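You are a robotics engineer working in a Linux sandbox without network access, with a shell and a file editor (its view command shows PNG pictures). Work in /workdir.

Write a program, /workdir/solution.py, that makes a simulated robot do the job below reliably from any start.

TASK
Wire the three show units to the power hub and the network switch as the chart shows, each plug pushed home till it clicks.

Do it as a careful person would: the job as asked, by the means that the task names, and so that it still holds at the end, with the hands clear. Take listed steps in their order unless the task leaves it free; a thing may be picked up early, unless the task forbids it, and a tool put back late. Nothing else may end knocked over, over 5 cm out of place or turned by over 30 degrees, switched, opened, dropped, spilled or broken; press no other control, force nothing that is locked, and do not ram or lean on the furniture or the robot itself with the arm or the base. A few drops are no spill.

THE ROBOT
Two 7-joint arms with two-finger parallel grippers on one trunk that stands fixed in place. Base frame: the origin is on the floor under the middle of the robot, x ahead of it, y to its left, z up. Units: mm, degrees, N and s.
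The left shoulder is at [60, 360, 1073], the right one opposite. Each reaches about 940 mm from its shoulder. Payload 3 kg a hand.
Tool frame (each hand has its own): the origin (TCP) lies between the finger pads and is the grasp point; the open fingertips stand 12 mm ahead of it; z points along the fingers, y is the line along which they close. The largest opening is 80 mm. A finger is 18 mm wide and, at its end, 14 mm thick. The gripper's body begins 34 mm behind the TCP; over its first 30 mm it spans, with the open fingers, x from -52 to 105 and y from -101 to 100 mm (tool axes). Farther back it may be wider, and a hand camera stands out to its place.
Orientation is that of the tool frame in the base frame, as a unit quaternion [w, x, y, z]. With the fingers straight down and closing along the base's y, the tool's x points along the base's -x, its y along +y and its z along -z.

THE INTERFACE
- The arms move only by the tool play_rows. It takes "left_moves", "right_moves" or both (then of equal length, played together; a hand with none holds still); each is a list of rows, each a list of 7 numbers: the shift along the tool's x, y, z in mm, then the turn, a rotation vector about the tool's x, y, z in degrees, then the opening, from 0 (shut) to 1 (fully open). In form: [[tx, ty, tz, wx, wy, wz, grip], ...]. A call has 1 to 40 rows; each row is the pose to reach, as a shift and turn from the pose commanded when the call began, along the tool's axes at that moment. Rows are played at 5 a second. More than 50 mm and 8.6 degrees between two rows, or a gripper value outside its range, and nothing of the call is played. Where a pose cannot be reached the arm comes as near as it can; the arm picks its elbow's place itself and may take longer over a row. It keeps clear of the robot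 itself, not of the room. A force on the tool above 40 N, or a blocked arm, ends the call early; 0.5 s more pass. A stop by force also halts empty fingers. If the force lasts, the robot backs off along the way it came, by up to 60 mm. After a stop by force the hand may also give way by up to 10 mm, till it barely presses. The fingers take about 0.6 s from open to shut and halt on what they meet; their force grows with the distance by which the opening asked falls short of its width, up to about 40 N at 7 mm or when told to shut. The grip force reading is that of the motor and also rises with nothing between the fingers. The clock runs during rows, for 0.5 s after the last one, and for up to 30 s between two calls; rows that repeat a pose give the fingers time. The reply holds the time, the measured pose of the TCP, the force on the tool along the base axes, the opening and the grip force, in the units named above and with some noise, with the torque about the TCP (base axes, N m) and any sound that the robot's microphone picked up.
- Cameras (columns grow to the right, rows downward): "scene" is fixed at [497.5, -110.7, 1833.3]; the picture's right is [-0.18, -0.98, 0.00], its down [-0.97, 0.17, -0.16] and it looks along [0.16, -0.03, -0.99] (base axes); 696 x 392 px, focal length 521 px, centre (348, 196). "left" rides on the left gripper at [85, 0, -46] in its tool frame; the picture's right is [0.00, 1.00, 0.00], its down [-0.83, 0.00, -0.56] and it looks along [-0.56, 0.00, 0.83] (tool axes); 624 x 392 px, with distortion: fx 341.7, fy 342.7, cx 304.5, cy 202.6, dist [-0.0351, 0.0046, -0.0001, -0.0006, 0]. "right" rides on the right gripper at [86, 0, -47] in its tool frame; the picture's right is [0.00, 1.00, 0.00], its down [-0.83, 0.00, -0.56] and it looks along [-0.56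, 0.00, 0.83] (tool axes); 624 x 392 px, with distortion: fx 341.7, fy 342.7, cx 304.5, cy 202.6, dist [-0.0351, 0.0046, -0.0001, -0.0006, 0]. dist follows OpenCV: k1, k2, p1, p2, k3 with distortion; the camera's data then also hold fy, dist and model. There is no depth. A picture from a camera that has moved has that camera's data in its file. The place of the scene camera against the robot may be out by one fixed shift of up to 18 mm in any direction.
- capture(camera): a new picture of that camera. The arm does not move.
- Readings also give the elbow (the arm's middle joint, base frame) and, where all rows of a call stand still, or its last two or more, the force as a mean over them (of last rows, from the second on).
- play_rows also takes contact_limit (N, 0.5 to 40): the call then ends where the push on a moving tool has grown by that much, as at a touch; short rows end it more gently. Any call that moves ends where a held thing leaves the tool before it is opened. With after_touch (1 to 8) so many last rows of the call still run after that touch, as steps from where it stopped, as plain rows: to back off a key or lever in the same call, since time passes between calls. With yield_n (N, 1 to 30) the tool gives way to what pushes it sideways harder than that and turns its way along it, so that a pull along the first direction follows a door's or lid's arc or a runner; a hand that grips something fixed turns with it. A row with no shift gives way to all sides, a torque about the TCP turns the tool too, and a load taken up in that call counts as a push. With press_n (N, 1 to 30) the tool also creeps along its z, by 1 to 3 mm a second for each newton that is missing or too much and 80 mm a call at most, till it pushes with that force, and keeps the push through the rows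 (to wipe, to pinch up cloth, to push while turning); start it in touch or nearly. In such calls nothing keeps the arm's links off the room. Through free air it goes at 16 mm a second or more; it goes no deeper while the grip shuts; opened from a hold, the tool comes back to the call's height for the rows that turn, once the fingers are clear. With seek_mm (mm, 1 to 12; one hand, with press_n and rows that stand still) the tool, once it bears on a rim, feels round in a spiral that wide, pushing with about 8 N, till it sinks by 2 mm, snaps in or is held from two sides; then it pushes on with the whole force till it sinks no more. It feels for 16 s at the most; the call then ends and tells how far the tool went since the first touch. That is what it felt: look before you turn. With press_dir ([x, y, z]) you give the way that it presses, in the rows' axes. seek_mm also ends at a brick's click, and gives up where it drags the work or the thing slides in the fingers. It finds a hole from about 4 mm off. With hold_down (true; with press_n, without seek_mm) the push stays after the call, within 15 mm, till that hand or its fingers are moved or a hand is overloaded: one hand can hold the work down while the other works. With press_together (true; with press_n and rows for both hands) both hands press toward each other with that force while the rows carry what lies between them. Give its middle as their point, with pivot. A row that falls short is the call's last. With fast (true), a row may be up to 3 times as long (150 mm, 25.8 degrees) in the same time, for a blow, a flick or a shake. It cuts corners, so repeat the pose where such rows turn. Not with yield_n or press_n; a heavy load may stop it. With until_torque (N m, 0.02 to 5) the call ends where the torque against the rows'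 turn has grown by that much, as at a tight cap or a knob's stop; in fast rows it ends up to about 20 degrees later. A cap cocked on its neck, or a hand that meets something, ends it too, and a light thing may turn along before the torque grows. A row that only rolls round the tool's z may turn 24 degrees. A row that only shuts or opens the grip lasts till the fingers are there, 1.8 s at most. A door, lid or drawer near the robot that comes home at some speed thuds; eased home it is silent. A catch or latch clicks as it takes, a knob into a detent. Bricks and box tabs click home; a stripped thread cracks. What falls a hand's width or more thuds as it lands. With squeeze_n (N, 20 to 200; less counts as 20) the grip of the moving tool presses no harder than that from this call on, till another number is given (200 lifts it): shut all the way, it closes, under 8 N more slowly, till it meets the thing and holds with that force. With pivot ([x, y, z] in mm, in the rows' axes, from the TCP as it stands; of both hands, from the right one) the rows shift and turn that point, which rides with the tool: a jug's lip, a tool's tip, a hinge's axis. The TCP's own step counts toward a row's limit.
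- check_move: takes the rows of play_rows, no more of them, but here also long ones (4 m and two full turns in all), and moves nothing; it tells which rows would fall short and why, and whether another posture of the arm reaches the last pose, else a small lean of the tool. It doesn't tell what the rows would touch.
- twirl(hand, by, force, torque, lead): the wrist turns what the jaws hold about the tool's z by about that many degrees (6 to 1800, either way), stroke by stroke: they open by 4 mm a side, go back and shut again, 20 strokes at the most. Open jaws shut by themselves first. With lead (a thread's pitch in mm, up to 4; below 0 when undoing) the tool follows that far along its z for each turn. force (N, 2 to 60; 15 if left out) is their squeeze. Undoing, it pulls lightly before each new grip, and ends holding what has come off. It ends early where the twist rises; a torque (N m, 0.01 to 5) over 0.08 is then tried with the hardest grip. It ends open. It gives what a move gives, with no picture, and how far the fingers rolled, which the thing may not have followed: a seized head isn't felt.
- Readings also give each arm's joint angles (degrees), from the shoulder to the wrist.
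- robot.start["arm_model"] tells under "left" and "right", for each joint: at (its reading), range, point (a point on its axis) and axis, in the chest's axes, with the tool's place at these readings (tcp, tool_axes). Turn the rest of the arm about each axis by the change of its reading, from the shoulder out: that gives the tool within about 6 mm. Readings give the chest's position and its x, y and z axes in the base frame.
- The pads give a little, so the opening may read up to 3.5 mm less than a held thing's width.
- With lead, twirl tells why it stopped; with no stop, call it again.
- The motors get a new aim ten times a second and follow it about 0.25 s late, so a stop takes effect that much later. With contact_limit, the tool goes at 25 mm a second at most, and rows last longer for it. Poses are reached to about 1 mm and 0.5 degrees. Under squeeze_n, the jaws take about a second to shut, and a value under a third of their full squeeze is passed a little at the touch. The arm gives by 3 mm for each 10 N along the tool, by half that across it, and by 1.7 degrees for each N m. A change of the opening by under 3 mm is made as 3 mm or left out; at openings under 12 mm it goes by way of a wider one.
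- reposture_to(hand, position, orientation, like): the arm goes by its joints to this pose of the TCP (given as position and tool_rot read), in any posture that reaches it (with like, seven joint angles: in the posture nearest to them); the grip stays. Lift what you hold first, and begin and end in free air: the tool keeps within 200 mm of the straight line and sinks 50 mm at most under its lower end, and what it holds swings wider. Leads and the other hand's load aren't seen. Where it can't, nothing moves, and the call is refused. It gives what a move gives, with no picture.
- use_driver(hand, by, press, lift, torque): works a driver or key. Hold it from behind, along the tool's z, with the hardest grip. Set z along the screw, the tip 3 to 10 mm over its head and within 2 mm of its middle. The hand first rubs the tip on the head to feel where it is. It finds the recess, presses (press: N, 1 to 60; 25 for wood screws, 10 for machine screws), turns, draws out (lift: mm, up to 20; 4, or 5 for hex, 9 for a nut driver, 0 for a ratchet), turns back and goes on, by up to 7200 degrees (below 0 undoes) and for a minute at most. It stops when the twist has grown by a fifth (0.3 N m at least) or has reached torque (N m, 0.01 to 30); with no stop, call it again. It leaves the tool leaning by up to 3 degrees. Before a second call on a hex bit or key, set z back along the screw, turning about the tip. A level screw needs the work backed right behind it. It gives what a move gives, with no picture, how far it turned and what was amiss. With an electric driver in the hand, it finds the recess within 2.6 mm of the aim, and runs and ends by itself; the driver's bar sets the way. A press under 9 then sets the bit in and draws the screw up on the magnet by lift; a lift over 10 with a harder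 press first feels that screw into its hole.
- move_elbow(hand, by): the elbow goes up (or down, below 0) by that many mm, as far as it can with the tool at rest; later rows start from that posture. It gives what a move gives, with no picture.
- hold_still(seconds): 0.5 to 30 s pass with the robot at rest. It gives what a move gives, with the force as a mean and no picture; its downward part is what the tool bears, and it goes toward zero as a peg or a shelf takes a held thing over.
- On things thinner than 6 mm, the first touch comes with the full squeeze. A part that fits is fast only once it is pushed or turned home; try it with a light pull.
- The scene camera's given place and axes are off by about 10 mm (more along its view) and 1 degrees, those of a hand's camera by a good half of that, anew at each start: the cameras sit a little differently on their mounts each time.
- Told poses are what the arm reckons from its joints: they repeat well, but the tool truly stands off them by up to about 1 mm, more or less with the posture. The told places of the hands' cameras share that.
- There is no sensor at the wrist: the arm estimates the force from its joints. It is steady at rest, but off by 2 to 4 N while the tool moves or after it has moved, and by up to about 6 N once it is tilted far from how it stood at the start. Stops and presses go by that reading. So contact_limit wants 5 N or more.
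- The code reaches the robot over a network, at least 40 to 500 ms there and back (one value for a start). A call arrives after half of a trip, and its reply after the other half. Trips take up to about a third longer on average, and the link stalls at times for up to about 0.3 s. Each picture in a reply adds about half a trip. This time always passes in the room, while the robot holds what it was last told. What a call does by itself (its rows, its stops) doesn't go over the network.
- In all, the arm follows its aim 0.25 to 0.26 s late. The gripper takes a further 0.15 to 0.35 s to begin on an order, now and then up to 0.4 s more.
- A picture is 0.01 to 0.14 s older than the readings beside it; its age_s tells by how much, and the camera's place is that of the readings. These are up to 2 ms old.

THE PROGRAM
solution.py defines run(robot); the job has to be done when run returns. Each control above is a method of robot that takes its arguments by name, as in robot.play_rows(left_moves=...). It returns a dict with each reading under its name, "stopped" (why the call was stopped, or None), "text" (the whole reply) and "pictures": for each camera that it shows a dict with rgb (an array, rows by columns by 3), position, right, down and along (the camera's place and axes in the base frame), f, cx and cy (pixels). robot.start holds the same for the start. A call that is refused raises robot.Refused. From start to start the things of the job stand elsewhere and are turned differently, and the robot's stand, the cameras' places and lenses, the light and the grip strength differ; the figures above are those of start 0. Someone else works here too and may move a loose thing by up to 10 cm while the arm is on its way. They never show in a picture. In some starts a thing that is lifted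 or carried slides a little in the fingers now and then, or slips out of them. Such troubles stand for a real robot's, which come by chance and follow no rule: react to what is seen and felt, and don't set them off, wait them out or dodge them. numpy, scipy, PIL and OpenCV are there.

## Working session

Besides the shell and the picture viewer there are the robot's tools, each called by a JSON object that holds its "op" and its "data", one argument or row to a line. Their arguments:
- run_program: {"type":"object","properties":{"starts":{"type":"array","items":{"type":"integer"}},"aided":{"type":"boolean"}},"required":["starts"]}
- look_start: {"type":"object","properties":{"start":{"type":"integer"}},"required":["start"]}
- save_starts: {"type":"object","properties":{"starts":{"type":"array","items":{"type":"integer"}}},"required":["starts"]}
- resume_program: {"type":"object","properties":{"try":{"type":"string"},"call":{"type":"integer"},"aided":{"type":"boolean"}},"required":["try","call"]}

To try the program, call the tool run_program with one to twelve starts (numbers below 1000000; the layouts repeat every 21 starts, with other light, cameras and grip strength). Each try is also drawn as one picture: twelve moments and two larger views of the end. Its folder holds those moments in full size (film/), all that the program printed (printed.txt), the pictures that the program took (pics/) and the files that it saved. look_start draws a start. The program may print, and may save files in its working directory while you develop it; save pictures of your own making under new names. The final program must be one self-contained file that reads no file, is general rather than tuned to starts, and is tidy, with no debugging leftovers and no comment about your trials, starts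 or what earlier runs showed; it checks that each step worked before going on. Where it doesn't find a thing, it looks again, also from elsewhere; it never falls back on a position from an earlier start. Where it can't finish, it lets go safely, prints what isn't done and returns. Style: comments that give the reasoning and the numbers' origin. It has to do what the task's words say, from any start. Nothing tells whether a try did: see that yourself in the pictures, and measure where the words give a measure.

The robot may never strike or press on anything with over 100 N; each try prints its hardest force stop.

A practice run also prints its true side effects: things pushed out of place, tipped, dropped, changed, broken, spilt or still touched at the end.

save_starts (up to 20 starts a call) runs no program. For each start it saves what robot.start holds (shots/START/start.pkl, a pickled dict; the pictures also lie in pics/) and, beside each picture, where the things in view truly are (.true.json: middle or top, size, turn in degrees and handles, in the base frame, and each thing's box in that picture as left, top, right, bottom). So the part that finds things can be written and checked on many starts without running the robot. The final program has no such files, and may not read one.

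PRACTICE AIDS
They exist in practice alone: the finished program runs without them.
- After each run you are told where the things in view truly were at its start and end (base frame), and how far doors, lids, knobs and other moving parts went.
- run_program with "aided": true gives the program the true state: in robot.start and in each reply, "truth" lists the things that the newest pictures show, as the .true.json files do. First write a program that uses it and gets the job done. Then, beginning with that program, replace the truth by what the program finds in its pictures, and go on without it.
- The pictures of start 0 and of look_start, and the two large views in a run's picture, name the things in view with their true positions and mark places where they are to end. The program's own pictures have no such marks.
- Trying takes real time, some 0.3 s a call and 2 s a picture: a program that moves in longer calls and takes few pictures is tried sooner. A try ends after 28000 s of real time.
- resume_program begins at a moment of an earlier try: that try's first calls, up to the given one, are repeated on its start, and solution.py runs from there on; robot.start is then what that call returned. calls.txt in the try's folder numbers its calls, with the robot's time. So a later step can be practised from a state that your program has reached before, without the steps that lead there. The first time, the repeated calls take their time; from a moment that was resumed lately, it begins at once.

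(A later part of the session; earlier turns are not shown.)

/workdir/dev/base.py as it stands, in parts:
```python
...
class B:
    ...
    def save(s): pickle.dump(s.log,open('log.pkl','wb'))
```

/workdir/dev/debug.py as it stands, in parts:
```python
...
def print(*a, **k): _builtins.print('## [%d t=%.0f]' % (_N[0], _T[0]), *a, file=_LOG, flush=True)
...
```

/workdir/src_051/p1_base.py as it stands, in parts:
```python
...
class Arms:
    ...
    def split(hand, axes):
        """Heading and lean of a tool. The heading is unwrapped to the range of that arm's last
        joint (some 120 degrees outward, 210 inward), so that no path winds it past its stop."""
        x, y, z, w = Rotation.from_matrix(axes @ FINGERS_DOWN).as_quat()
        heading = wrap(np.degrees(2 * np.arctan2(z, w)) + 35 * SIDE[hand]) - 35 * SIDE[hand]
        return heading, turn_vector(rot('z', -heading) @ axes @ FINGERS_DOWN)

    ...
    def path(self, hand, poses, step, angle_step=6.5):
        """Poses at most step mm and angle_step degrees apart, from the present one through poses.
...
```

```bash
cd /workdir && cat src/p4_plan.py
```

```text
# ----------------------------------------------------------------------------- planning a grasp
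FINGERTIP = 12.0                # ahead of the TCP
CARRY_HEIGHT = 85.0             # of the TCP: hand, camera and plug then pass over the boxes
NOTHING = np.zeros((0, 3))
CORD = 4.4                      # thickness of a cord (3.8 for power, 4.7 for network)


def hand_outline(gap):
    """Points of a hand that can meet the table or a box, in tool axes: the tapering fingers, the
    rail they run on, the body above it, a block at its front and the camera at its back. The outer
    sizes are those of the robot's data."""
    fingers = [grid([-9, 9], [-out, -gap / 2, gap / 2, out], [z])
               for z, out in zip(np.linspace(FINGERTIP, -34, 6), np.linspace(14, 26, 6) + gap / 2)]
    return np.concatenate(fingers + [grid([-24, 24], np.linspace(-101, 101, 81), [-34.5]),
                                     grid([-33, 33], np.linspace(-101, 101, 21), [-42]),
                                     grid([-52], [-25, 0, 25], [-45]), grid([70, 88, 105], [-17, 17], [-34])])


def free_run(row, position, axes, outline, boxes=solids(1.5)):
    """How far a hand can go on along its fingers: till it meets the table or a screw tab, and till it
    meets a box. Below 0, it is too deep already."""
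    points, way = row.local(position + outline @ axes.T), axes[:, 2] @ row.axes + 1e-9
    crossings = (boxes[:, :, None] - points) / way
    enter, leave = crossings.min(1).max(-1), crossings.max(1).min(-1)
    runs = np.where(enter < leave, enter, np.inf).min(1)
    return min(runs[len(BOXES):].min(), np.min(points[:, 2] / -way[2])), runs[:len(BOXES)].min()


def run_onto(tops, position, axes, opening):
    """How far the fingertips (18 by 14 mm, and 1.5 to spare) can go on till they stand on one of these points."""
    x, y, z = ((tops - position) @ axes).T
    return z[(abs(x) < 10.5) & (abs(y) < opening / 2 + 15.5)].min(initial=99) - FINGERTIP


def strain(hand, position, axes, spare=2.0):
    """A cost for poses near the arm's full stretch or its last joint's stop; infinite beyond them.
    A swing of the elbow takes that joint's place for some 35 degrees."""
    azimuth = bearing(position - SHOULDER[hand])
    outward = SIDE[hand] * (Arms.split(hand, axes)[0] - azimuth)
    reach, excess = Arms.reach_left(hand, position, axes) - spare, max(outward - 115, -200 - outward, 0)
    return np.inf if reach < 0 or excess > 35 else max(20 - reach, 0) / 8 + excess / 8


@dataclass
class Hold:
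    """How a plug sits in a hand: its middle and its axes, in tool axes."""
    centre: np.ndarray
    axes: np.ndarray

    def tool_for(self, centre, axes):
        tool = axes @ self.axes.T
        return centre - tool @ self.centre, tool


def hold_of(plug, position, axes):
    """The hold after a tool at this pose has shut. The pads centre the plug and turn its nearest
    faces flat to them; its place and slope along the pads stay as they were."""
    ahead = axes.T @ plug.axes[:, 0]
    upright = FINGERS_DOWN @ rot('y', np.degrees(np.arctan2(ahead[2], -ahead[0])))
    return Hold(axes.T @ (plug.centre - position) * [1, 0, 1], upright @ rot('x', 90 * plug.quarters))


def at_socket(row, socket, hold, tip_before, above=0.0, lean=np.eye(3)):
    """The tool's pose when the held plug's tip is tip_before mm before its socket."""
    axes, tip = row.axes @ lean, row.sockets[socket] - tip_before * row.axes[:, 0] + above * UP
    return hold.tool_for(tip - Plug(SOCKETS[socket][1], None, 0).tip * axes[:, 0], axes)


@dataclass
class Grasp:
    hand: str
    plug: Plug                  # as it will lie to the hand; taken by its cord, it comes out straight
    position: np.ndarray
    axes: np.ndarray
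    width: float                # of what is gripped
    opening: float
    depth: float                # by which the fingertips pass its axis
    direct: bool                # good enough to push the plug home with
    cost: float

    def back(self, distance):
        return self.position - distance * self.axes[:, 2], self.axes


def plan_grasps(row, hand, plug, socket, along, cords=NOTHING, plugs=NOTHING):
    """Ways for a hand to take a plug, along mm ahead of its middle. The hand may lean about the plug
    to clear the boxes, and its fingers may stand on other cords, but not on other plugs; both cost
    depth. A round plug holds while the pads reach to its axis, a square one with less: firm is the depth
    that bears the push into the socket, least the one that will do for carrying. The jaws open by 3 mm
    a side more than the plug needs, and right a square one that stands up to 29 degrees aslant of them."""
    if along < -25:
        width, height, firm, least, rolls = CORD, CORD, np.inf, 1.0, (0, 4, 8)
    elif plug.lead in POWER:
        width, height, firm, least, rolls = 10.2, 10.2, 0.6, 0.3, (0, 4, 8, 11)
    else:
        width, height = (11.5, 14.0) if plug.quarters % 2 else (14.0, 11.5)
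        firm, least, rolls = -1.0, -3.0, (0, 4, 8, 11, 14, 16)
    outline, point, grasps = hand_outline(width), plug.centre + along * plug.axes[:, 0], []
    pressed = cords * [1, 1, 0] + (row.table + CORD) * UP
    for pitch, side in product((10, 16, 22, 4, 0, -8, -16), (1, -1)):
        for roll in side * np.array(rolls)[side < 0:]:
            slant = abs(roll - plug.roll + 90 * plug.quarters) if width > 11 else 0.0
            axes = attitude(plug.heading, plug.tilt, roll) @ rot('y', -pitch) @ FINGERS_DOWN
            level = point - FINGERTIP * axes[:, 2]                  # the fingertips at the plug's axis
            opening = max(width * np.cos(np.radians(slant)) + height * np.sin(np.radians(slant)) + 6.5, 13.0)
            depth, box_run = free_run(row, level, axes, outline)
            unhindered = min(depth, 5.0)
            depth = min(unhindered, run_onto(np.concatenate([pressed, plugs]), level, axes, opening))
            # Other cords between the jaws would be caught too, unless they pass under a plug's body.
            x, y, _ = abs((cords - level) @ axes).T
            raised = cords[:, 2] - max(row.table + 6.5, point[2])
            caught = np.sum((x < 11) & (y < opening / 2) & ((raised > 0) | (width == CORD))) > 3
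            bent = np.sort(np.append(raised[(x < 11) & (y < opening / 2 + 15)], [0] * 4))[-4]
            if depth < least or box_run < depth + 1 or slant > 29 or caught:
                continue
            # Best is a deep grasp just behind the middle, pitched by 10 degrees so that the hand clears the box.
            position = level + depth * axes[:, 2]
            cost = (strain(hand, position, axes) + 0.5 * max(3.5 - depth, 0) + 0.15 * max(slant - 14, 0) + 0.15 * bent
                    + 0.04 * abs(pitch - 10) + 0.04 * abs(roll) + 0.04 * abs(along + 3))
            home = np.inf
            if depth >= firm and -8 < along < -2 and pitch > 0 and not plug.quarters:
                home = strain(hand, *at_socket(row, socket, hold_of(plug, position, axes), -10), spare=14)
            if cost < np.inf:
                direct, cost = home < np.inf, cost + min(home, 10)
                grasps.append(Grasp(hand, plug, position, axes, width, opening, depth, direct, cost))
            if depth == unhindered and slant <= 14:                 # leaning further gains nothing
                break
    return grasps


def plan_rakes(row, hand, plug, pieces, plugs):
    """Ways to set the shut fingers down between a lead and the boxes, near its plug, to draw it away
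    from them. The hand faces the boxes, and its lean lets the fingertips get close to them. Where
    there is no room behind the lead, they bear on its top, which moves it less far. There is no raking
    in the front half of the table, whence it would sweep other leads over the edge."""
    half = 5.1 if plug.lead in POWER else 7.0
    points = [(4, plug.centre - 4 * plug.axes[:, 0], half)]
    points += [(distance, piece.centre, CORD / 2) for distance, piece in pieces]
    outline, rakes = hand_outline(0), []
    for (distance, point, half), pitch, short in product(points, (15, 19), (0, 3, 6, 9, 12)):
        axes = tool_axes(row.heading, pitch)
        slant = abs(row.axes[:, 1] @ plug.axes[:, 1] / (row.axes[:, 1] @ plug.axes[:, 0] + 1e-9))
        edge = point + (half + 2 + min(14 * slant, 14) - short) * row.axes[:, 0]
        edge[2] = row.table + 1 if short < 3 else point[2] + half - 1
        position = edge - axes @ [9, 0, FINGERTIP]
        table_run, box_run = free_run(row, position, axes, outline)
        cost = strain(hand, position, axes) + distance / 25 + short + (pitch - 15) / 8
        free = min(box_run, table_run + 2, run_onto(plugs, position, axes, 8)) > 0
        if free and row.local(position)[0] > -135 and cost < np.inf:
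            rakes.append(Grasp(hand, plug, position, axes, 0.0, 0.0, -short, False, cost))
    return rakes


def nearer_hand(place):
    return 'left' if place[1] > 0 else 'right'


def lead_sockets(lead):
    """A lead's two sockets, the left one first."""
    return [name for name, (_, colour) in SOCKETS.items() if colour == lead]


def lead_length(lead):
    """From plug to plug; as measured, 145 mm more than lies between its sockets and 355 at least."""
    left, right = (SOCKETS[name][0] for name in lead_sockets(lead))
    return max(left - right + 145.0, 355.0)


def final_loop(lead):
    """Where a lead will lie when both its plugs are in, in the row's axes: it leaves them 30 mm before
    the boxes and bows out like half an ellipse, which is about 2.15 times its half axes' diagonal long."""
    left, right = (SOCKETS[name][0] for name in lead_sockets(lead))
    half_span, angles = (left - right) / 2, np.linspace(0, np.pi, 80)
    depth = np.sqrt(((lead_length(lead) - 55) / 2.15) ** 2 - half_span ** 2)
    return np.stack([-30 - depth * np.sin(angles) ** 0.8, (left + right) / 2 + half_span * np.cos(angles)], -1)


def would_cross(lead, start, end):
    """Whether a finished lead would lie on the straight line between two places, in the row's axes."""
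    return cKDTree(final_loop(lead)).query(np.linspace(start[:2], end[:2], 120))[0].min() < 8


def would_hook(lead, place, far, socket):
    """Whether a finished lead would lie on the cord from place to far, and that plug then be carried
    over it to its socket. The two leads would be hooked round each other, which pulls them taut
    unless they have to cross anyway."""
    left, right = (SOCKETS[name][0] for name in lead_sockets(lead))
    must_cross = sum(right < SOCKETS[name][0] < left for name in lead_sockets(SOCKETS[socket][1])) == 1
    return not must_cross and would_cross(lead, place, far) and would_cross(lead, place, [-30, SOCKETS[socket][0]])
```

```bash
cd /workdir && mkdir -p src_055 && cp src/*.py src_055/ && cat src/p*.py > solution.py && python3 -m py_compile solution.py && awk 'length>120' solution.py; grep -n -i -E "open\(|pickle|truth|debug|trial|print\(" solution.py; wc -l solution.py; md5sum solution.py; ls runs | sed 's/.*start//' | sort -n | uniq | tail -5
```

```text
1627:        print('All twelve plugs clicked and were seen home.')
1629:        print(f'Stopped: {reason}. Not plugged in:', ', '.join(name for name in SOCKETS if name not in job.seated))
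1631 solution.py
64c5213ca8117cf234e2b62b58e93991  solution.py
297
301
304
318
322
```

{"op": "run_program", "data": {
  "starts": [323,324,325,326,327,328,329,330,331,332,333,334]
}}

```text
start 323: the program ran to its end; ended at 965 s after 463 calls; force stops 0; side effects: none; picture: runs/055_start323/film.png
truly, at the start (base frame, mm): red power lead middle [776.0, 271.0, 743.0]; red power plug middle [821.0, 443.0, 745.0], turned -14.0 degrees; red power plug middle [735.0, 98.0, 745.0], turned 166.0 degrees; blue network lead middle [674.0, -189.0, 743.0]; blue network plug middle [655.0, -367.0, 746.0], turned 178.0 degrees; blue network plug middle [691.0, -10.0, 746.0], turned -1.0 degrees; white power lead middle [662.0, 238.0, 743.0]; white power plug middle [674.0, 53.0, 745.0], turned -176.0 degrees; white power plug middle [650.0, 423.0, 745.0], turned 4.0 degrees; yellow network lead middle [570.0, 45.0, 744.0]; yellow network plug middle [554.0, 300.0, 746.0], turned 0.0 degrees; yellow network plug middle [553.0, -206.0, 746.0], turned 163.0 degrees; black power lead middle [620.0, 9.0, 742.0]; black power plug middle [623.0, 303.0, 745.0], turned 10.0 degrees; black power plug middle [620.0, -286.0, 745.0], turned 180.0 degrees; green network lead middle [655.0, -157.0, 745.0]
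truly, at the end (base frame, mm): red power lead middle [697.0, 233.0, 757.0]; red power plug middle [788.0, 290.0, 774.0], turned -90.0 degrees; red power plug middle [788.0, 164.0, 774.0], turned -90.0 degrees; blue network lead middle [704.0, -237.0, 758.0]; blue network plug middle [790.0, -330.0, 775.0], turned -90.0 degrees; blue network plug middle [790.0, -164.0, 775.0], turned -90.0 degrees; white power lead middle [708.0, 139.0, 759.0]; white power plug middle [788.0, 24.0, 774.0], turned -90.0 degrees; white power plug middle [788.0, 250.0, 774.0], turned -90.0 degrees; yellow network lead middle [698.0, -77.0, 756.0]; yellow network plug middle [790.0, 116.0, 775.0], turned -90.0 degrees; yellow network plug middle [790.0, -250.0, 775.0], turned -90.0 degrees; black power lead middle [688.0, 107.0, 755.0]; black power plug middle [788.0, 330.0, 774.0], turned -90.0 degrees; black power plug middle [788.0, -116.0, 774.0], turned -90.0 degrees; green network lead middle [706.0, -164.0, 759.0]
All twelve plugs clicked and were seen home.

start 324: the program ran to its end; ended at 1240 s after 646 calls; force stops 0; side effects: none; picture: runs/055_start324/film.png
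truly, at the start (base frame, mm): red power lead middle [763.0, 249.0, 743.0]; red power plug middle [767.0, 427.0, 745.0], turned -1.0 degrees; red power plug middle [758.0, 71.0, 745.0], turned 179.0 degrees; blue network lead middle [739.0, -229.0, 770.0]; blue network plug middle [661.0, -385.0, 747.0], turned 159.0 degrees; blue network plug middle [837.0, -88.0, 810.0], turned -39.0 degrees; white power lead middle [642.0, 177.0, 743.0]; white power plug middle [648.0, -7.0, 745.0], turned -167.0 degrees; white power plug middle [667.0, 361.0, 745.0], turned -11.0 degrees; yellow network lead middle [704.0, 43.0, 743.0]; yellow network plug middle [746.0, 297.0, 746.0], turned -9.0 degrees; yellow network plug middle [662.0, -211.0, 746.0], turned 170.0 degrees; black power lead middle [634.0, -107.0, 743.0]; black power plug middle [607.0, 184.0, 745.0], turned 23.0 degrees; black power plug middle [631.0, -402.0, 745.0], turned -177.0 degrees; green network lead middle [620.0, -125.0, 745.0]
truly, at the end (base frame, mm): red power lead middle [697.0, 231.0, 756.0]; red power plug middle [788.0, 290.0, 774.0], turned -90.0 degrees; red power plug middle [788.0, 164.0, 774.0], turned -90.0 degrees; blue network lead middle [702.0, -244.0, 757.0]; blue network plug middle [789.0, -330.0, 775.0], turned -90.0 degrees; blue network plug middle [789.0, -164.0, 775.0], turned -90.0 degrees; white power lead middle [707.0, 139.0, 758.0]; white power plug middle [788.0, 24.0, 774.0], turned -90.0 degrees; white power plug middle [788.0, 250.0, 774.0], turned -90.0 degrees; yellow network lead middle [697.0, -72.0, 756.0]; yellow network plug middle [790.0, 116.0, 775.0], turned -90.0 degrees; yellow network plug middle [789.0, -250.0, 775.0], turned -91.0 degrees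; black power lead middle [696.0, 108.0, 755.0]; black power plug middle [788.0, 330.0, 774.0], turned -90.0 degrees; black power plug middle [788.0, -116.0, 774.0], turned -90.0 degrees; green network lead middle [704.0, -151.0, 761.0]
All twelve plugs clicked and were seen home.

start 325: the program ran to its end; ended at 886 s after 469 calls; force stops 0; side effects: none; picture: runs/055_start325/film.png
truly, at the start (base frame, mm): red power lead middle [748.0, 203.0, 743.0]; red power plug middle [740.0, 380.0, 745.0], turned 2.0 degrees; red power plug middle [755.0, 25.0, 745.0], turned -178.0 degrees; blue network lead middle [600.0, -157.0, 743.0]; blue network plug middle [621.0, -335.0, 746.0], turned -173.0 degrees; blue network plug middle [580.0, 21.0, 750.0], turned 7.0 degrees; white power lead middle [706.0, 198.0, 743.0]; white power plug middle [712.0, 12.0, 745.0], turned -178.0 degrees; white power plug middle [700.0, 384.0, 745.0], turned 2.0 degrees; yellow network lead middle [661.0, -9.0, 743.0]; yellow network plug middle [664.0, 249.0, 746.0], turned -1.0 degrees; yellow network plug middle [658.0, -266.0, 746.0], turned 179.0 degrees; black power lead middle [568.0, -47.0, 742.0]; black power plug middle [616.0, 245.0, 745.0], turned -6.0 degrees; black power plug middle [553.0, -339.0, 745.0], turned -172.0 degrees; green network lead middle [725.0, -265.0, 743.0]
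truly, at the end (base frame, mm): red power lead middle [705.0, 151.0, 759.0]; red power plug middle [788.0, 240.0, 774.0], turned -90.0 degrees; red power plug middle [788.0, 114.0, 774.0], turned -90.0 degrees; blue network lead middle [701.0, -293.0, 763.0]; blue network plug middle [790.0, -380.0, 775.0], turned -90.0 degrees; blue network plug middle [790.0, -214.0, 775.0], turned -90.0 degrees; white power lead middle [710.0, 95.0, 756.0]; white power plug middle [788.0, -26.0, 774.0], turned -91.0 degrees; white power plug middle [788.0, 200.0, 774.0], turned -90.0 degrees; yellow network lead middle [695.0, -116.0, 756.0]; yellow network plug middle [790.0, 66.0, 775.0], turned -90.0 degrees; yellow network plug middle [789.0, -300.0, 775.0], turned -90.0 degrees; black power lead middle [689.0, 57.0, 753.0]; black power plug middle [788.0, 280.0, 774.0], turned -90.0 degrees; black power plug middle [788.0, -166.0, 774.0], turned -91.0 degrees; green network lead middle [704.0, -205.0, 756.0]
All twelve plugs clicked and were seen home.

start 326: the program ran to its end; ended at 1104 s after 517 calls; force stops 1, the hardest at 40 N; side effects: none; picture: runs/055_start326/film.png
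truly, at the start (base frame, mm): red power lead middle [764.0, 319.0, 743.0]; red power plug middle [795.0, 494.0, 745.0], turned -10.0 degrees; red power plug middle [733.0, 144.0, 745.0], turned 170.0 degrees; blue network lead middle [605.0, -151.0, 743.0]; blue network plug middle [612.0, -331.0, 746.0], turned -178.0 degrees; blue network plug middle [600.0, 28.0, 746.0], turned 2.0 degrees; white power lead middle [640.0, 267.0, 743.0]; white power plug middle [581.0, 92.0, 745.0], turned 154.0 degrees; white power plug middle [674.0, 449.0, 745.0], turned -7.0 degrees; yellow network lead middle [664.0, -12.0, 743.0]; yellow network plug middle [659.0, 245.0, 746.0], turned 1.0 degrees; yellow network plug middle [669.0, -270.0, 746.0], turned -179.0 degrees; black power lead middle [611.0, 182.0, 742.0]; black power plug middle [626.0, 475.0, 745.0], turned -6.0 degrees; black power plug middle [641.0, -111.0, 745.0], turned -167.0 degrees; green network lead middle [729.0, -166.0, 743.0]
truly, at the end (base frame, mm): red power lead middle [704.0, 251.0, 765.0]; red power plug middle [788.0, 340.0, 774.0], turned -90.0 degrees; red power plug middle [788.0, 214.0, 774.0], turned -90.0 degrees; blue network lead middle [701.0, -194.0, 763.0]; blue network plug middle [790.0, -280.0, 775.0], turned -90.0 degrees; blue network plug middle [790.0, -114.0, 775.0], turned -90.0 degrees; white power lead middle [718.0, 194.0, 762.0]; white power plug middle [788.0, 74.0, 774.0], turned 93.0 degrees; white power plug middle [788.0, 300.0, 774.0], turned 86.0 degrees; yellow network lead middle [695.0, -18.0, 755.0]; yellow network plug middle [789.0, 166.0, 775.0], turned -90.0 degrees; yellow network plug middle [790.0, -200.0, 775.0], turned -90.0 degrees; black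 power lead middle [688.0, 156.0, 753.0]; black power plug middle [788.0, 380.0, 774.0], turned -90.0 degrees; black power plug middle [788.0, -66.0, 774.0], turned -90.0 degrees; green network lead middle [704.0, -106.0, 757.0]
All twelve plugs clicked and were seen home.

start 327: the program ran to its end; ended at 846 s after 416 calls; force stops 1, the hardest at 40 N; side effects: none; picture: runs/055_start327/film.png
truly, at the start (base frame, mm): red power lead middle [772.0, 146.0, 743.0]; red power plug middle [767.0, 324.0, 745.0], turned 2.0 degrees; red power plug middle [777.0, -32.0, 745.0], turned -178.0 degrees; blue network lead middle [583.0, -213.0, 743.0]; blue network plug middle [606.0, -391.0, 746.0], turned -173.0 degrees; blue network plug middle [560.0, -35.0, 746.0], turned 7.0 degrees; white power lead middle [692.0, 177.0, 743.0]; white power plug middle [689.0, -9.0, 745.0], turned 179.0 degrees; white power plug middle [694.0, 363.0, 745.0], turned -1.0 degrees; yellow network lead middle [639.0, -142.0, 743.0]; yellow network plug middle [612.0, 114.0, 746.0], turned 4.0 degrees; yellow network plug middle [674.0, -397.0, 746.0], turned -172.0 degrees; black power lead middle [601.0, -19.0, 742.0]; black power plug middle [593.0, 276.0, 745.0], turned 2.0 degrees; black power plug middle [612.0, -315.0, 745.0], turned -178.0 degrees; green network lead middle [697.0, -319.0, 743.0]
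truly, at the end (base frame, mm): red power lead middle [705.0, 101.0, 759.0]; red power plug middle [788.0, 190.0, 774.0], turned -90.0 degrees; red power plug middle [788.0, 64.0, 774.0], turned -89.0 degrees; blue network lead middle [701.0, -344.0, 762.0]; blue network plug middle [790.0, -430.0, 775.0], turned -90.0 degrees; blue network plug middle [790.0, -264.0, 775.0], turned -90.0 degrees; white power lead middle [710.0, 45.0, 756.0]; white power plug middle [788.0, -76.0, 774.0], turned -91.0 degrees; yellow network lead middle [695.0, -167.0, 756.0]; yellow network plug middle [790.0, 16.0, 775.0], turned -90.0 degrees; yellow network plug middle [790.0, -350.0, 775.0], turned -90.0 degrees; black power lead middle [688.0, 7.0, 753.0]; black power plug middle [788.0, -216.0, 774.0], turned -90.0 degrees; green network lead middle [704.0, -256.0, 757.0]; green network plug middle [790.0, -124.0, 775.0], turned -90.0 degrees; green network plug middle [790.0, -390.0, 775.0], turned -90.0 degrees
All twelve plugs clicked and were seen home.

start 328: the program ran to its end; ended at 984 s after 494 calls; force stops 0; side effects: none; picture: runs/055_start328/film.png
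truly, at the start (base frame, mm): red power lead middle [763.0, 291.0, 743.0]; red power plug middle [768.0, 469.0, 745.0], turned -2.0 degrees; red power plug middle [757.0, 114.0, 745.0], turned 178.0 degrees; blue network lead middle [590.0, -83.0, 744.0]; blue network plug middle [585.0, -262.0, 746.0], turned 178.0 degrees; blue network plug middle [601.0, 96.0, 747.0], turned -6.0 degrees; white power lead middle [694.0, 311.0, 743.0]; white power plug middle [703.0, 126.0, 745.0], turned -177.0 degrees; white power plug middle [685.0, 497.0, 745.0], turned 3.0 degrees; yellow network lead middle [701.0, -17.0, 743.0]; yellow network plug middle [674.0, 235.0, 746.0], turned -2.0 degrees; yellow network plug middle [759.0, -266.0, 746.0], turned -170.0 degrees; black power lead middle [601.0, -17.0, 742.0]; black power plug middle [572.0, 278.0, 745.0], turned 6.0 degrees; black power plug middle [629.0, -311.0, 745.0], turned -174.0 degrees; green network lead middle [691.0, -156.0, 744.0]
truly, at the end (base frame, mm): red power lead middle [705.0, 251.0, 758.0]; red power plug middle [788.0, 340.0, 774.0], turned -90.0 degrees; red power plug middle [788.0, 214.0, 774.0], turned -89.0 degrees; blue network lead middle [701.0, -194.0, 762.0]; blue network plug middle [790.0, -280.0, 775.0], turned -90.0 degrees; blue network plug middle [790.0, -114.0, 775.0], turned -90.0 degrees; white power lead middle [710.0, 195.0, 756.0]; white power plug middle [788.0, 74.0, 773.0], turned -91.0 degrees; white power plug middle [788.0, 300.0, 774.0], turned -90.0 degrees; yellow network lead middle [695.0, -16.0, 755.0]; yellow network plug middle [790.0, 166.0, 775.0], turned -90.0 degrees; yellow network plug middle [790.0, -200.0, 775.0], turned -90.0 degrees;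 black power lead middle [687.0, 170.0, 754.0]; black power plug middle [788.0, 380.0, 774.0], turned -90.0 degrees; black power plug middle [788.0, -66.0, 774.0], turned -92.0 degrees; green network lead middle [704.0, -105.0, 757.0]
All twelve plugs clicked and were seen home.

start 329: the program ran to its end; ended at 848 s after 463 calls; force stops 0; side effects: none; picture: runs/055_start329/film.png
truly, at the start (base frame, mm): red power lead middle [730.0, 256.0, 743.0]; red power plug middle [728.0, 434.0, 745.0], turned 1.0 degrees; red power plug middle [732.0, 79.0, 745.0], turned -179.0 degrees; blue network lead middle [690.0, -256.0, 743.0]; blue network plug middle [685.0, -435.0, 746.0], turned 178.0 degrees; blue network plug middle [695.0, -77.0, 746.0], turned -2.0 degrees; white power lead middle [684.0, 219.0, 743.0]; white power plug middle [674.0, 34.0, 745.0], turned 177.0 degrees; white power plug middle [694.0, 405.0, 745.0], turned -3.0 degrees; yellow network lead middle [654.0, -90.0, 743.0]; yellow network plug middle [664.0, 167.0, 746.0], turned -2.0 degrees; yellow network plug middle [643.0, -347.0, 746.0], turned 178.0 degrees; black power lead middle [600.0, 30.0, 742.0]; black power plug middle [629.0, 324.0, 745.0], turned -6.0 degrees; black power plug middle [571.0, -265.0, 745.0], turned 174.0 degrees; green network lead middle [744.0, -264.0, 743.0]
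truly, at the end (base frame, mm): red power lead middle [704.0, 201.0, 759.0]; red power plug middle [788.0, 164.0, 774.0], turned -90.0 degrees; blue network lead middle [702.0, -243.0, 758.0]; blue network plug middle [790.0, -330.0, 775.0], turned -90.0 degrees; blue network plug middle [789.0, -164.0, 775.0], turned -90.0 degrees; white power lead middle [710.0, 145.0, 756.0]; white power plug middle [788.0, 24.0, 774.0], turned -90.0 degrees; yellow network lead middle [695.0, -67.0, 757.0]; yellow network plug middle [790.0, 116.0, 775.0], turned -90.0 degrees; yellow network plug middle [790.0, -250.0, 775.0], turned -90.0 degrees; black power lead middle [689.0, 107.0, 753.0]; black power plug middle [788.0, -116.0, 774.0], turned -90.0 degrees; green network lead middle [704.0, -155.0, 757.0]; green network plug middle [790.0, -24.0, 775.0], turned -90.0 degrees; green network plug middle [790.0, -290.0, 775.0], turned -90.0 degrees
All twelve plugs clicked and were seen home.

start 330: the program ran to its end; ended at 991 s after 474 calls; force stops 2, the hardest at 50 N; side effects: none; picture: runs/055_start330/film.png
truly, at the start (base frame, mm): red power lead middle [746.0, 302.0, 743.0]; red power plug middle [746.0, 480.0, 745.0], turned 0.0 degrees; red power plug middle [746.0, 124.0, 745.0], turned 180.0 degrees; blue network lead middle [580.0, -136.0, 743.0]; blue network plug middle [594.0, -315.0, 746.0], turned -175.0 degrees; blue network plug middle [567.0, 43.0, 746.0], turned 4.0 degrees; white power lead middle [703.0, 209.0, 743.0]; white power plug middle [673.0, 25.0, 745.0], turned 169.0 degrees; white power plug middle [725.0, 393.0, 745.0], turned -6.0 degrees; yellow network lead middle [659.0, -11.0, 743.0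]; yellow network plug middle [666.0, 247.0, 746.0], turned -2.0 degrees; yellow network plug middle [651.0, -268.0, 746.0], turned 178.0 degrees; black power lead middle [594.0, 80.0, 742.0]; black power plug middle [593.0, 376.0, 745.0], turned 0.0 degrees; black power plug middle [595.0, -215.0, 745.0], turned -178.0 degrees; green network lead middle [681.0, -216.0, 743.0]
truly, at the end (base frame, mm): red power lead middle [704.0, 202.0, 760.0]; red power plug middle [788.0, 290.0, 774.0], turned -90.0 degrees; red power plug middle [788.0, 164.0, 774.0], turned -90.0 degrees; blue network lead middle [701.0, -244.0, 762.0]; blue network plug middle [790.0, -330.0, 775.0], turned -90.0 degrees; blue network plug middle [790.0, -164.0, 775.0], turned -90.0 degrees; white power lead middle [710.0, 145.0, 756.0]; white power plug middle [788.0, 24.0, 774.0], turned -90.0 degrees; white power plug middle [788.0, 250.0, 773.0], turned -90.0 degrees; yellow network lead middle [694.0, -67.0, 755.0]; yellow network plug middle [789.0, 116.0, 774.0], turned -90.0 degrees; yellow network plug middle [790.0, -250.0, 775.0], turned -90.0 degrees; black power lead middle [688.0, 108.0, 753.0]; black power plug middle [788.0, 330.0, 774.0], turned -90.0 degrees; black power plug middle [788.0, -116.0, 773.0], turned -90.0 degrees; green network lead middle [704.0, -156.0, 757.0]
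All twelve plugs clicked and were seen home.

start 331: the program ran to its end; ended at 984 s after 445 calls; force stops 1, the hardest at 40 N; side effects: none; picture: runs/055_start331/film.png
truly, at the start (base frame, mm): red power lead middle [761.0, 303.0, 743.0]; red power plug middle [792.0, 478.0, 745.0], turned -10.0 degrees; red power plug middle [730.0, 128.0, 745.0], turned 170.0 degrees; blue network lead middle [665.0, -152.0, 743.0]; blue network plug middle [625.0, -327.0, 746.0], turned 168.0 degrees; blue network plug middle [695.0, 25.0, 746.0], turned -6.0 degrees; white power lead middle [631.0, 169.0, 743.0]; white power plug middle [602.0, -14.0, 745.0], turned 171.0 degrees; white power plug middle [660.0, 352.0, 745.0], turned -9.0 degrees; yellow network lead middle [656.0, -7.0, 744.0]; yellow network plug middle [664.0, 249.0, 746.0], turned -7.0 degrees; yellow network plug middle [673.0, -264.0, 747.0], turned -173.0 degrees; black power lead middle [597.0, 114.0, 742.0]; black power plug middle [577.0, 409.0, 745.0], turned 4.0 degrees; black power plug middle [619.0, -181.0, 745.0], turned -176.0 degrees; green network lead middle [757.0, -200.0, 743.0]
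truly, at the end (base frame, mm): red power lead middle [697.0, 282.0, 757.0]; red power plug middle [788.0, 340.0, 774.0], turned -90.0 degrees; red power plug middle [788.0, 214.0, 774.0], turned -90.0 degrees; blue network lead middle [702.0, -193.0, 759.0]; blue network plug middle [790.0, -280.0, 775.0], turned -90.0 degrees; blue network plug middle [790.0, -114.0, 775.0], turned -90.0 degrees; white power lead middle [707.0, 189.0, 762.0]; white power plug middle [788.0, 74.0, 774.0], turned -90.0 degrees; white power plug middle [788.0, 300.0, 774.0], turned -90.0 degrees; yellow network lead middle [695.0, -17.0, 756.0]; yellow network plug middle [789.0, 166.0, 775.0], turned -90.0 degrees; yellow network plug middle [790.0, -200.0, 775.0], turned -90.0 degrees; black power lead middle [689.0, 159.0, 755.0]; black power plug middle [788.0, 380.0, 774.0], turned -90.0 degrees; black power plug middle [788.0, -66.0, 773.0], turned -91.0 degrees; green network lead middle [704.0, -106.0, 757.0]
All twelve plugs clicked and were seen home.

start 332: the program ran to its end; ended at 993 s after 469 calls; force stops 0; side effects: none; picture: runs/055_start332/film.png
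truly, at the start (base frame, mm): red power lead middle [728.0, 298.0, 743.0]; red power plug middle [740.0, 475.0, 745.0], turned -1.0 degrees; red power plug middle [700.0, 123.0, 745.0], turned 166.0 degrees; blue network lead middle [773.0, -253.0, 743.0]; blue network plug middle [777.0, -432.0, 746.0], turned -177.0 degrees; blue network plug middle [785.0, -74.0, 746.0], turned -8.0 degrees; white power lead middle [630.0, 236.0, 743.0]; white power plug middle [607.0, 51.0, 745.0], turned 173.0 degrees; white power plug middle [654.0, 420.0, 745.0], turned -7.0 degrees; yellow network lead middle [766.0, 92.0, 744.0]; yellow network plug middle [792.0, 348.0, 747.0], turned -5.0 degrees; yellow network plug middle [756.0, -165.0, 748.0], turned -177.0 degrees; black power lead middle [656.0, 150.0, 742.0]; black power plug middle [696.0, 443.0, 745.0], turned -8.0 degrees; black power plug middle [616.0, -143.0, 745.0], turned 172.0 degrees; green network lead middle [666.0, -226.0, 743.0]
truly, at the end (base frame, mm): red power lead middle [697.0, 232.0, 757.0]; red power plug middle [788.0, 290.0, 774.0], turned -90.0 degrees; red power plug middle [788.0, 164.0, 774.0], turned -90.0 degrees; blue network lead middle [704.0, -244.0, 754.0]; blue network plug middle [790.0, -330.0, 775.0], turned -90.0 degrees; blue network plug middle [790.0, -164.0, 775.0], turned -90.0 degrees; white power lead middle [707.0, 139.0, 761.0]; white power plug middle [788.0, 24.0, 774.0], turned -90.0 degrees; white power plug middle [788.0, 250.0, 774.0], turned -90.0 degrees; yellow network lead middle [693.0, -64.0, 756.0]; yellow network plug middle [789.0, 115.0, 775.0], turned -88.0 degrees; yellow network plug middle [789.0, -249.0, 775.0], turned -93.0 degrees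; black power lead middle [689.0, 108.0, 753.0]; black power plug middle [788.0, 330.0, 774.0], turned -89.0 degrees; black power plug middle [788.0, -116.0, 774.0], turned -91.0 degrees; green network lead middle [703.0, -156.0, 760.0]
All twelve plugs clicked and were seen home.

start 333: the program ran to its end; ended at 1203 s after 518 calls; force stops 0; side effects: none; picture: runs/055_start333/film.png
truly, at the start (base frame, mm): red power lead middle [758.0, 185.0, 743.0]; red power plug middle [758.0, 363.0, 745.0], turned 0.0 degrees; red power plug middle [758.0, 8.0, 745.0], turned -180.0 degrees; blue network lead middle [617.0, -268.0, 746.0]; blue network plug middle [579.0, -439.0, 747.0], turned 111.0 degrees; blue network plug middle [712.0, -120.0, 747.0], turned 46.0 degrees; white power lead middle [693.0, 144.0, 743.0]; white power plug middle [707.0, -41.0, 745.0], turned -176.0 degrees; white power plug middle [679.0, 330.0, 745.0], turned 4.0 degrees; yellow network lead middle [641.0, -159.0, 743.0]; yellow network plug middle [667.0, 96.0, 746.0], turned -5.0 degrees; yellow network plug middle [637.0, -416.0, 746.0], turned -176.0 degrees; black power lead middle [610.0, -15.0, 742.0]; black power plug middle [638.0, 279.0, 745.0], turned -6.0 degrees; black power plug middle [581.0, -309.0, 745.0], turned 173.0 degrees; green network lead middle [742.0, -338.0, 743.0]
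truly, at the end (base frame, mm): red power lead middle [697.0, 121.0, 756.0]; red power plug middle [788.0, 190.0, 774.0], turned -90.0 degrees; red power plug middle [788.0, 64.0, 774.0], turned 84.0 degrees; blue network lead middle [702.0, -344.0, 758.0]; blue network plug middle [790.0, -430.0, 775.0], turned -90.0 degrees; blue network plug middle [790.0, -264.0, 775.0], turned -90.0 degrees; white power lead middle [707.0, 38.0, 759.0]; white power plug middle [788.0, -76.0, 774.0], turned -90.0 degrees; white power plug middle [788.0, 150.0, 774.0], turned -90.0 degrees; yellow network lead middle [694.0, -167.0, 757.0]; yellow network plug middle [790.0, 16.0, 775.0], turned -90.0 degrees; yellow network plug middle [790.0, -350.0, 775.0], turned -90.0 degrees; black power lead middle [688.0, 6.0, 755.0]; black power plug middle [788.0, 230.0, 774.0], turned -89.0 degrees; black power plug middle [788.0, -216.0, 774.0], turned -91.0 degrees; green network lead middle [704.0, -256.0, 760.0]
All twelve plugs clicked and were seen home.

start 334: the program ran to its end; ended at 1042 s after 513 calls; force stops 0; side effects: none; picture: runs/055_start334/film.png
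truly, at the start (base frame, mm): red power lead middle [741.0, 255.0, 743.0]; red power plug middle [749.0, 433.0, 745.0], turned -2.0 degrees; red power plug middle [734.0, 78.0, 745.0], turned 178.0 degrees; blue network lead middle [669.0, -182.0, 745.0]; blue network plug middle [647.0, -360.0, 746.0], turned 176.0 degrees; blue network plug middle [713.0, -9.0, 747.0], turned -18.0 degrees; white power lead middle [610.0, 204.0, 743.0]; white power plug middle [571.0, 22.0, 745.0], turned 168.0 degrees; white power plug middle [650.0, 385.0, 745.0], turned -11.0 degrees; yellow network lead middle [676.0, -153.0, 743.0]; yellow network plug middle [673.0, 103.0, 746.0], turned -6.0 degrees; yellow network plug middle [681.0, -409.0, 746.0], turned -179.0 degrees; black power lead middle [610.0, 16.0, 743.0]; black power plug middle [594.0, 308.0, 745.0], turned 19.0 degrees; black power plug middle [593.0, -279.0, 745.0], turned 177.0 degrees; green network lead middle [759.0, -211.0, 743.0]
truly, at the end (base frame, mm): red power lead middle [697.0, 232.0, 757.0]; red power plug middle [788.0, 290.0, 774.0], turned -90.0 degrees; red power plug middle [788.0, 164.0, 774.0], turned -90.0 degrees; blue network lead middle [702.0, -244.0, 758.0]; blue network plug middle [789.0, -330.0, 775.0], turned -90.0 degrees; blue network plug middle [790.0, -164.0, 775.0], turned -90.0 degrees; white power lead middle [707.0, 138.0, 761.0]; white power plug middle [788.0, 24.0, 774.0], turned -90.0 degrees; white power plug middle [788.0, 250.0, 773.0], turned -90.0 degrees; yellow network lead middle [695.0, -67.0, 756.0]; yellow network plug middle [790.0, 116.0, 775.0], turned -90.0 degrees; yellow network plug middle [790.0, -250.0, 775.0], turned -90.0 degrees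; black power lead middle [689.0, 108.0, 755.0]; black power plug middle [788.0, 330.0, 774.0], turned -89.0 degrees; black power plug middle [788.0, -116.0, 774.0], turned -90.0 degrees; green network lead middle [704.0, -156.0, 757.0]
All twelve plugs clicked and were seen home.
```

```bash
cd /workdir && ls runs/055_start323 runs/055_start323/film; ls runs/055_start323/pics | tail -8; python3 - <<'E'
from PIL import Image
import glob
for f in sorted(glob.glob('/workdir/runs/055_start323/film/*')):
    try: print(f, Image.open(f).size)
    except Exception as e: print(f)
E
grep -n -B2 -A2 "stop" runs/055_start330/calls.txt | head -20; tail -5 runs/055_start330/calls.txt
```

```text
runs/055_start323:
calls.txt
film
film.png
pics
printed.txt
solution.py

runs/055_start323/film:
00_0s.png
01_35s.png
02_59s.png
03_122s.png
04_173s.png
05_245s.png
06_308s.png
07_429s.png
08_594s.png
09_779s.png
10_864s.png
11_965s.png
508_right.json
508_right.png
510_right.json
510_right.png
512_right.json
512_right.png
515_right.json
515_right.png
/workdir/runs/055_start323/film/00_0s.png (640, 400)
/workdir/runs/055_start323/film/01_35s.png (640, 400)
/workdir/runs/055_start323/film/02_59s.png (640, 400)
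/workdir/runs/055_start323/film/03_122s.png (640, 400)
/workdir/runs/055_start323/film/04_173s.png (640, 400)
/workdir/runs/055_start323/film/05_245s.png (640, 400)
/workdir/runs/055_start323/film/06_308s.png (640, 400)
/workdir/runs/055_start323/film/07_429s.png (640, 400)
/workdir/runs/055_start323/film/08_594s.png (640, 400)
/workdir/runs/055_start323/film/09_779s.png (640, 400)
/workdir/runs/055_start323/film/10_864s.png (640, 400)
/workdir/runs/055_start323/film/11_965s.png (640, 400)
469 984.4 s play_rows
470 984.6 s capture
471 986.2 s play_rows
472 986.4 s capture
473 990.4 s play_rows
```

View /workdir/runs/055_start330/film.png

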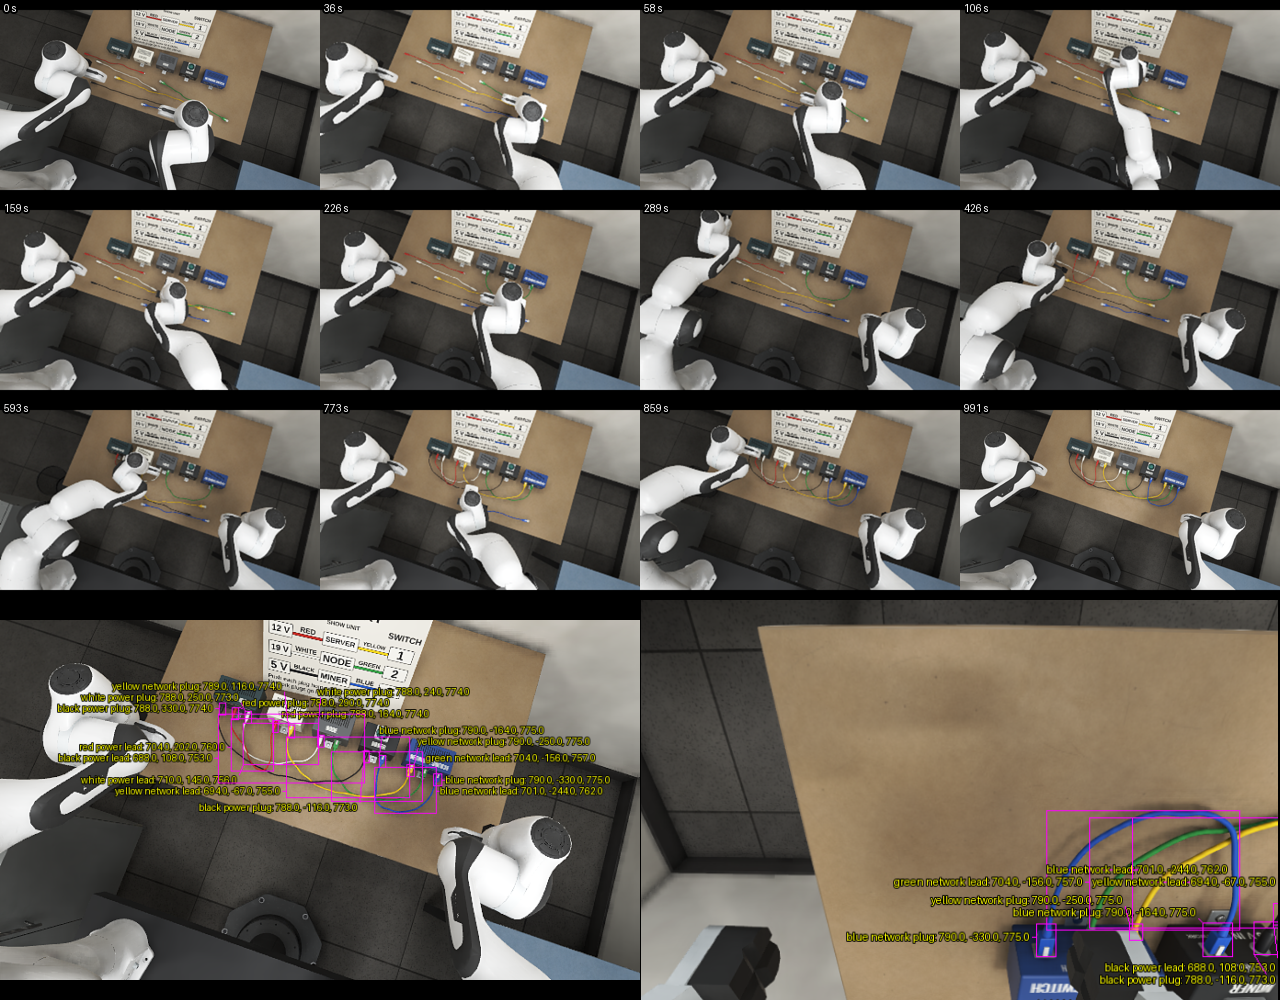

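```bash
cd /workdir && cat > dev/final_look.py <<'E'
import sys,glob,os
from PIL import Image, ImageDraw
runs=sorted(glob.glob('/workdir/runs/%s_*'%sys.argv[1]))[int(sys.argv[2]):int(sys.argv[3])]
W,H=380,240
im=Image.new('RGB',(5*W,len(runs)*H))
for i,r in enumerate(runs):
    pics=sorted(glob.glob(r+'/pics/*.png'),key=lambda f:int(os.path.basename(f).split('_')[0]))[-10:][0::2]
    for j,p in enumerate(pics):
        im.paste(Image.open(p).convert('RGB').crop((120,30,500,270)),(j*W,i*H))
    ImageDraw.Draw(im).text((3,i*H+3),r[-8:],fill=(255,255,0))
im.save(sys.argv[4])
E
python3 dev/final_look.py 055 0 6 v/a.png; python3 dev/final_look.py 055 6 12 v/b.png
```

```text
(no output)
```

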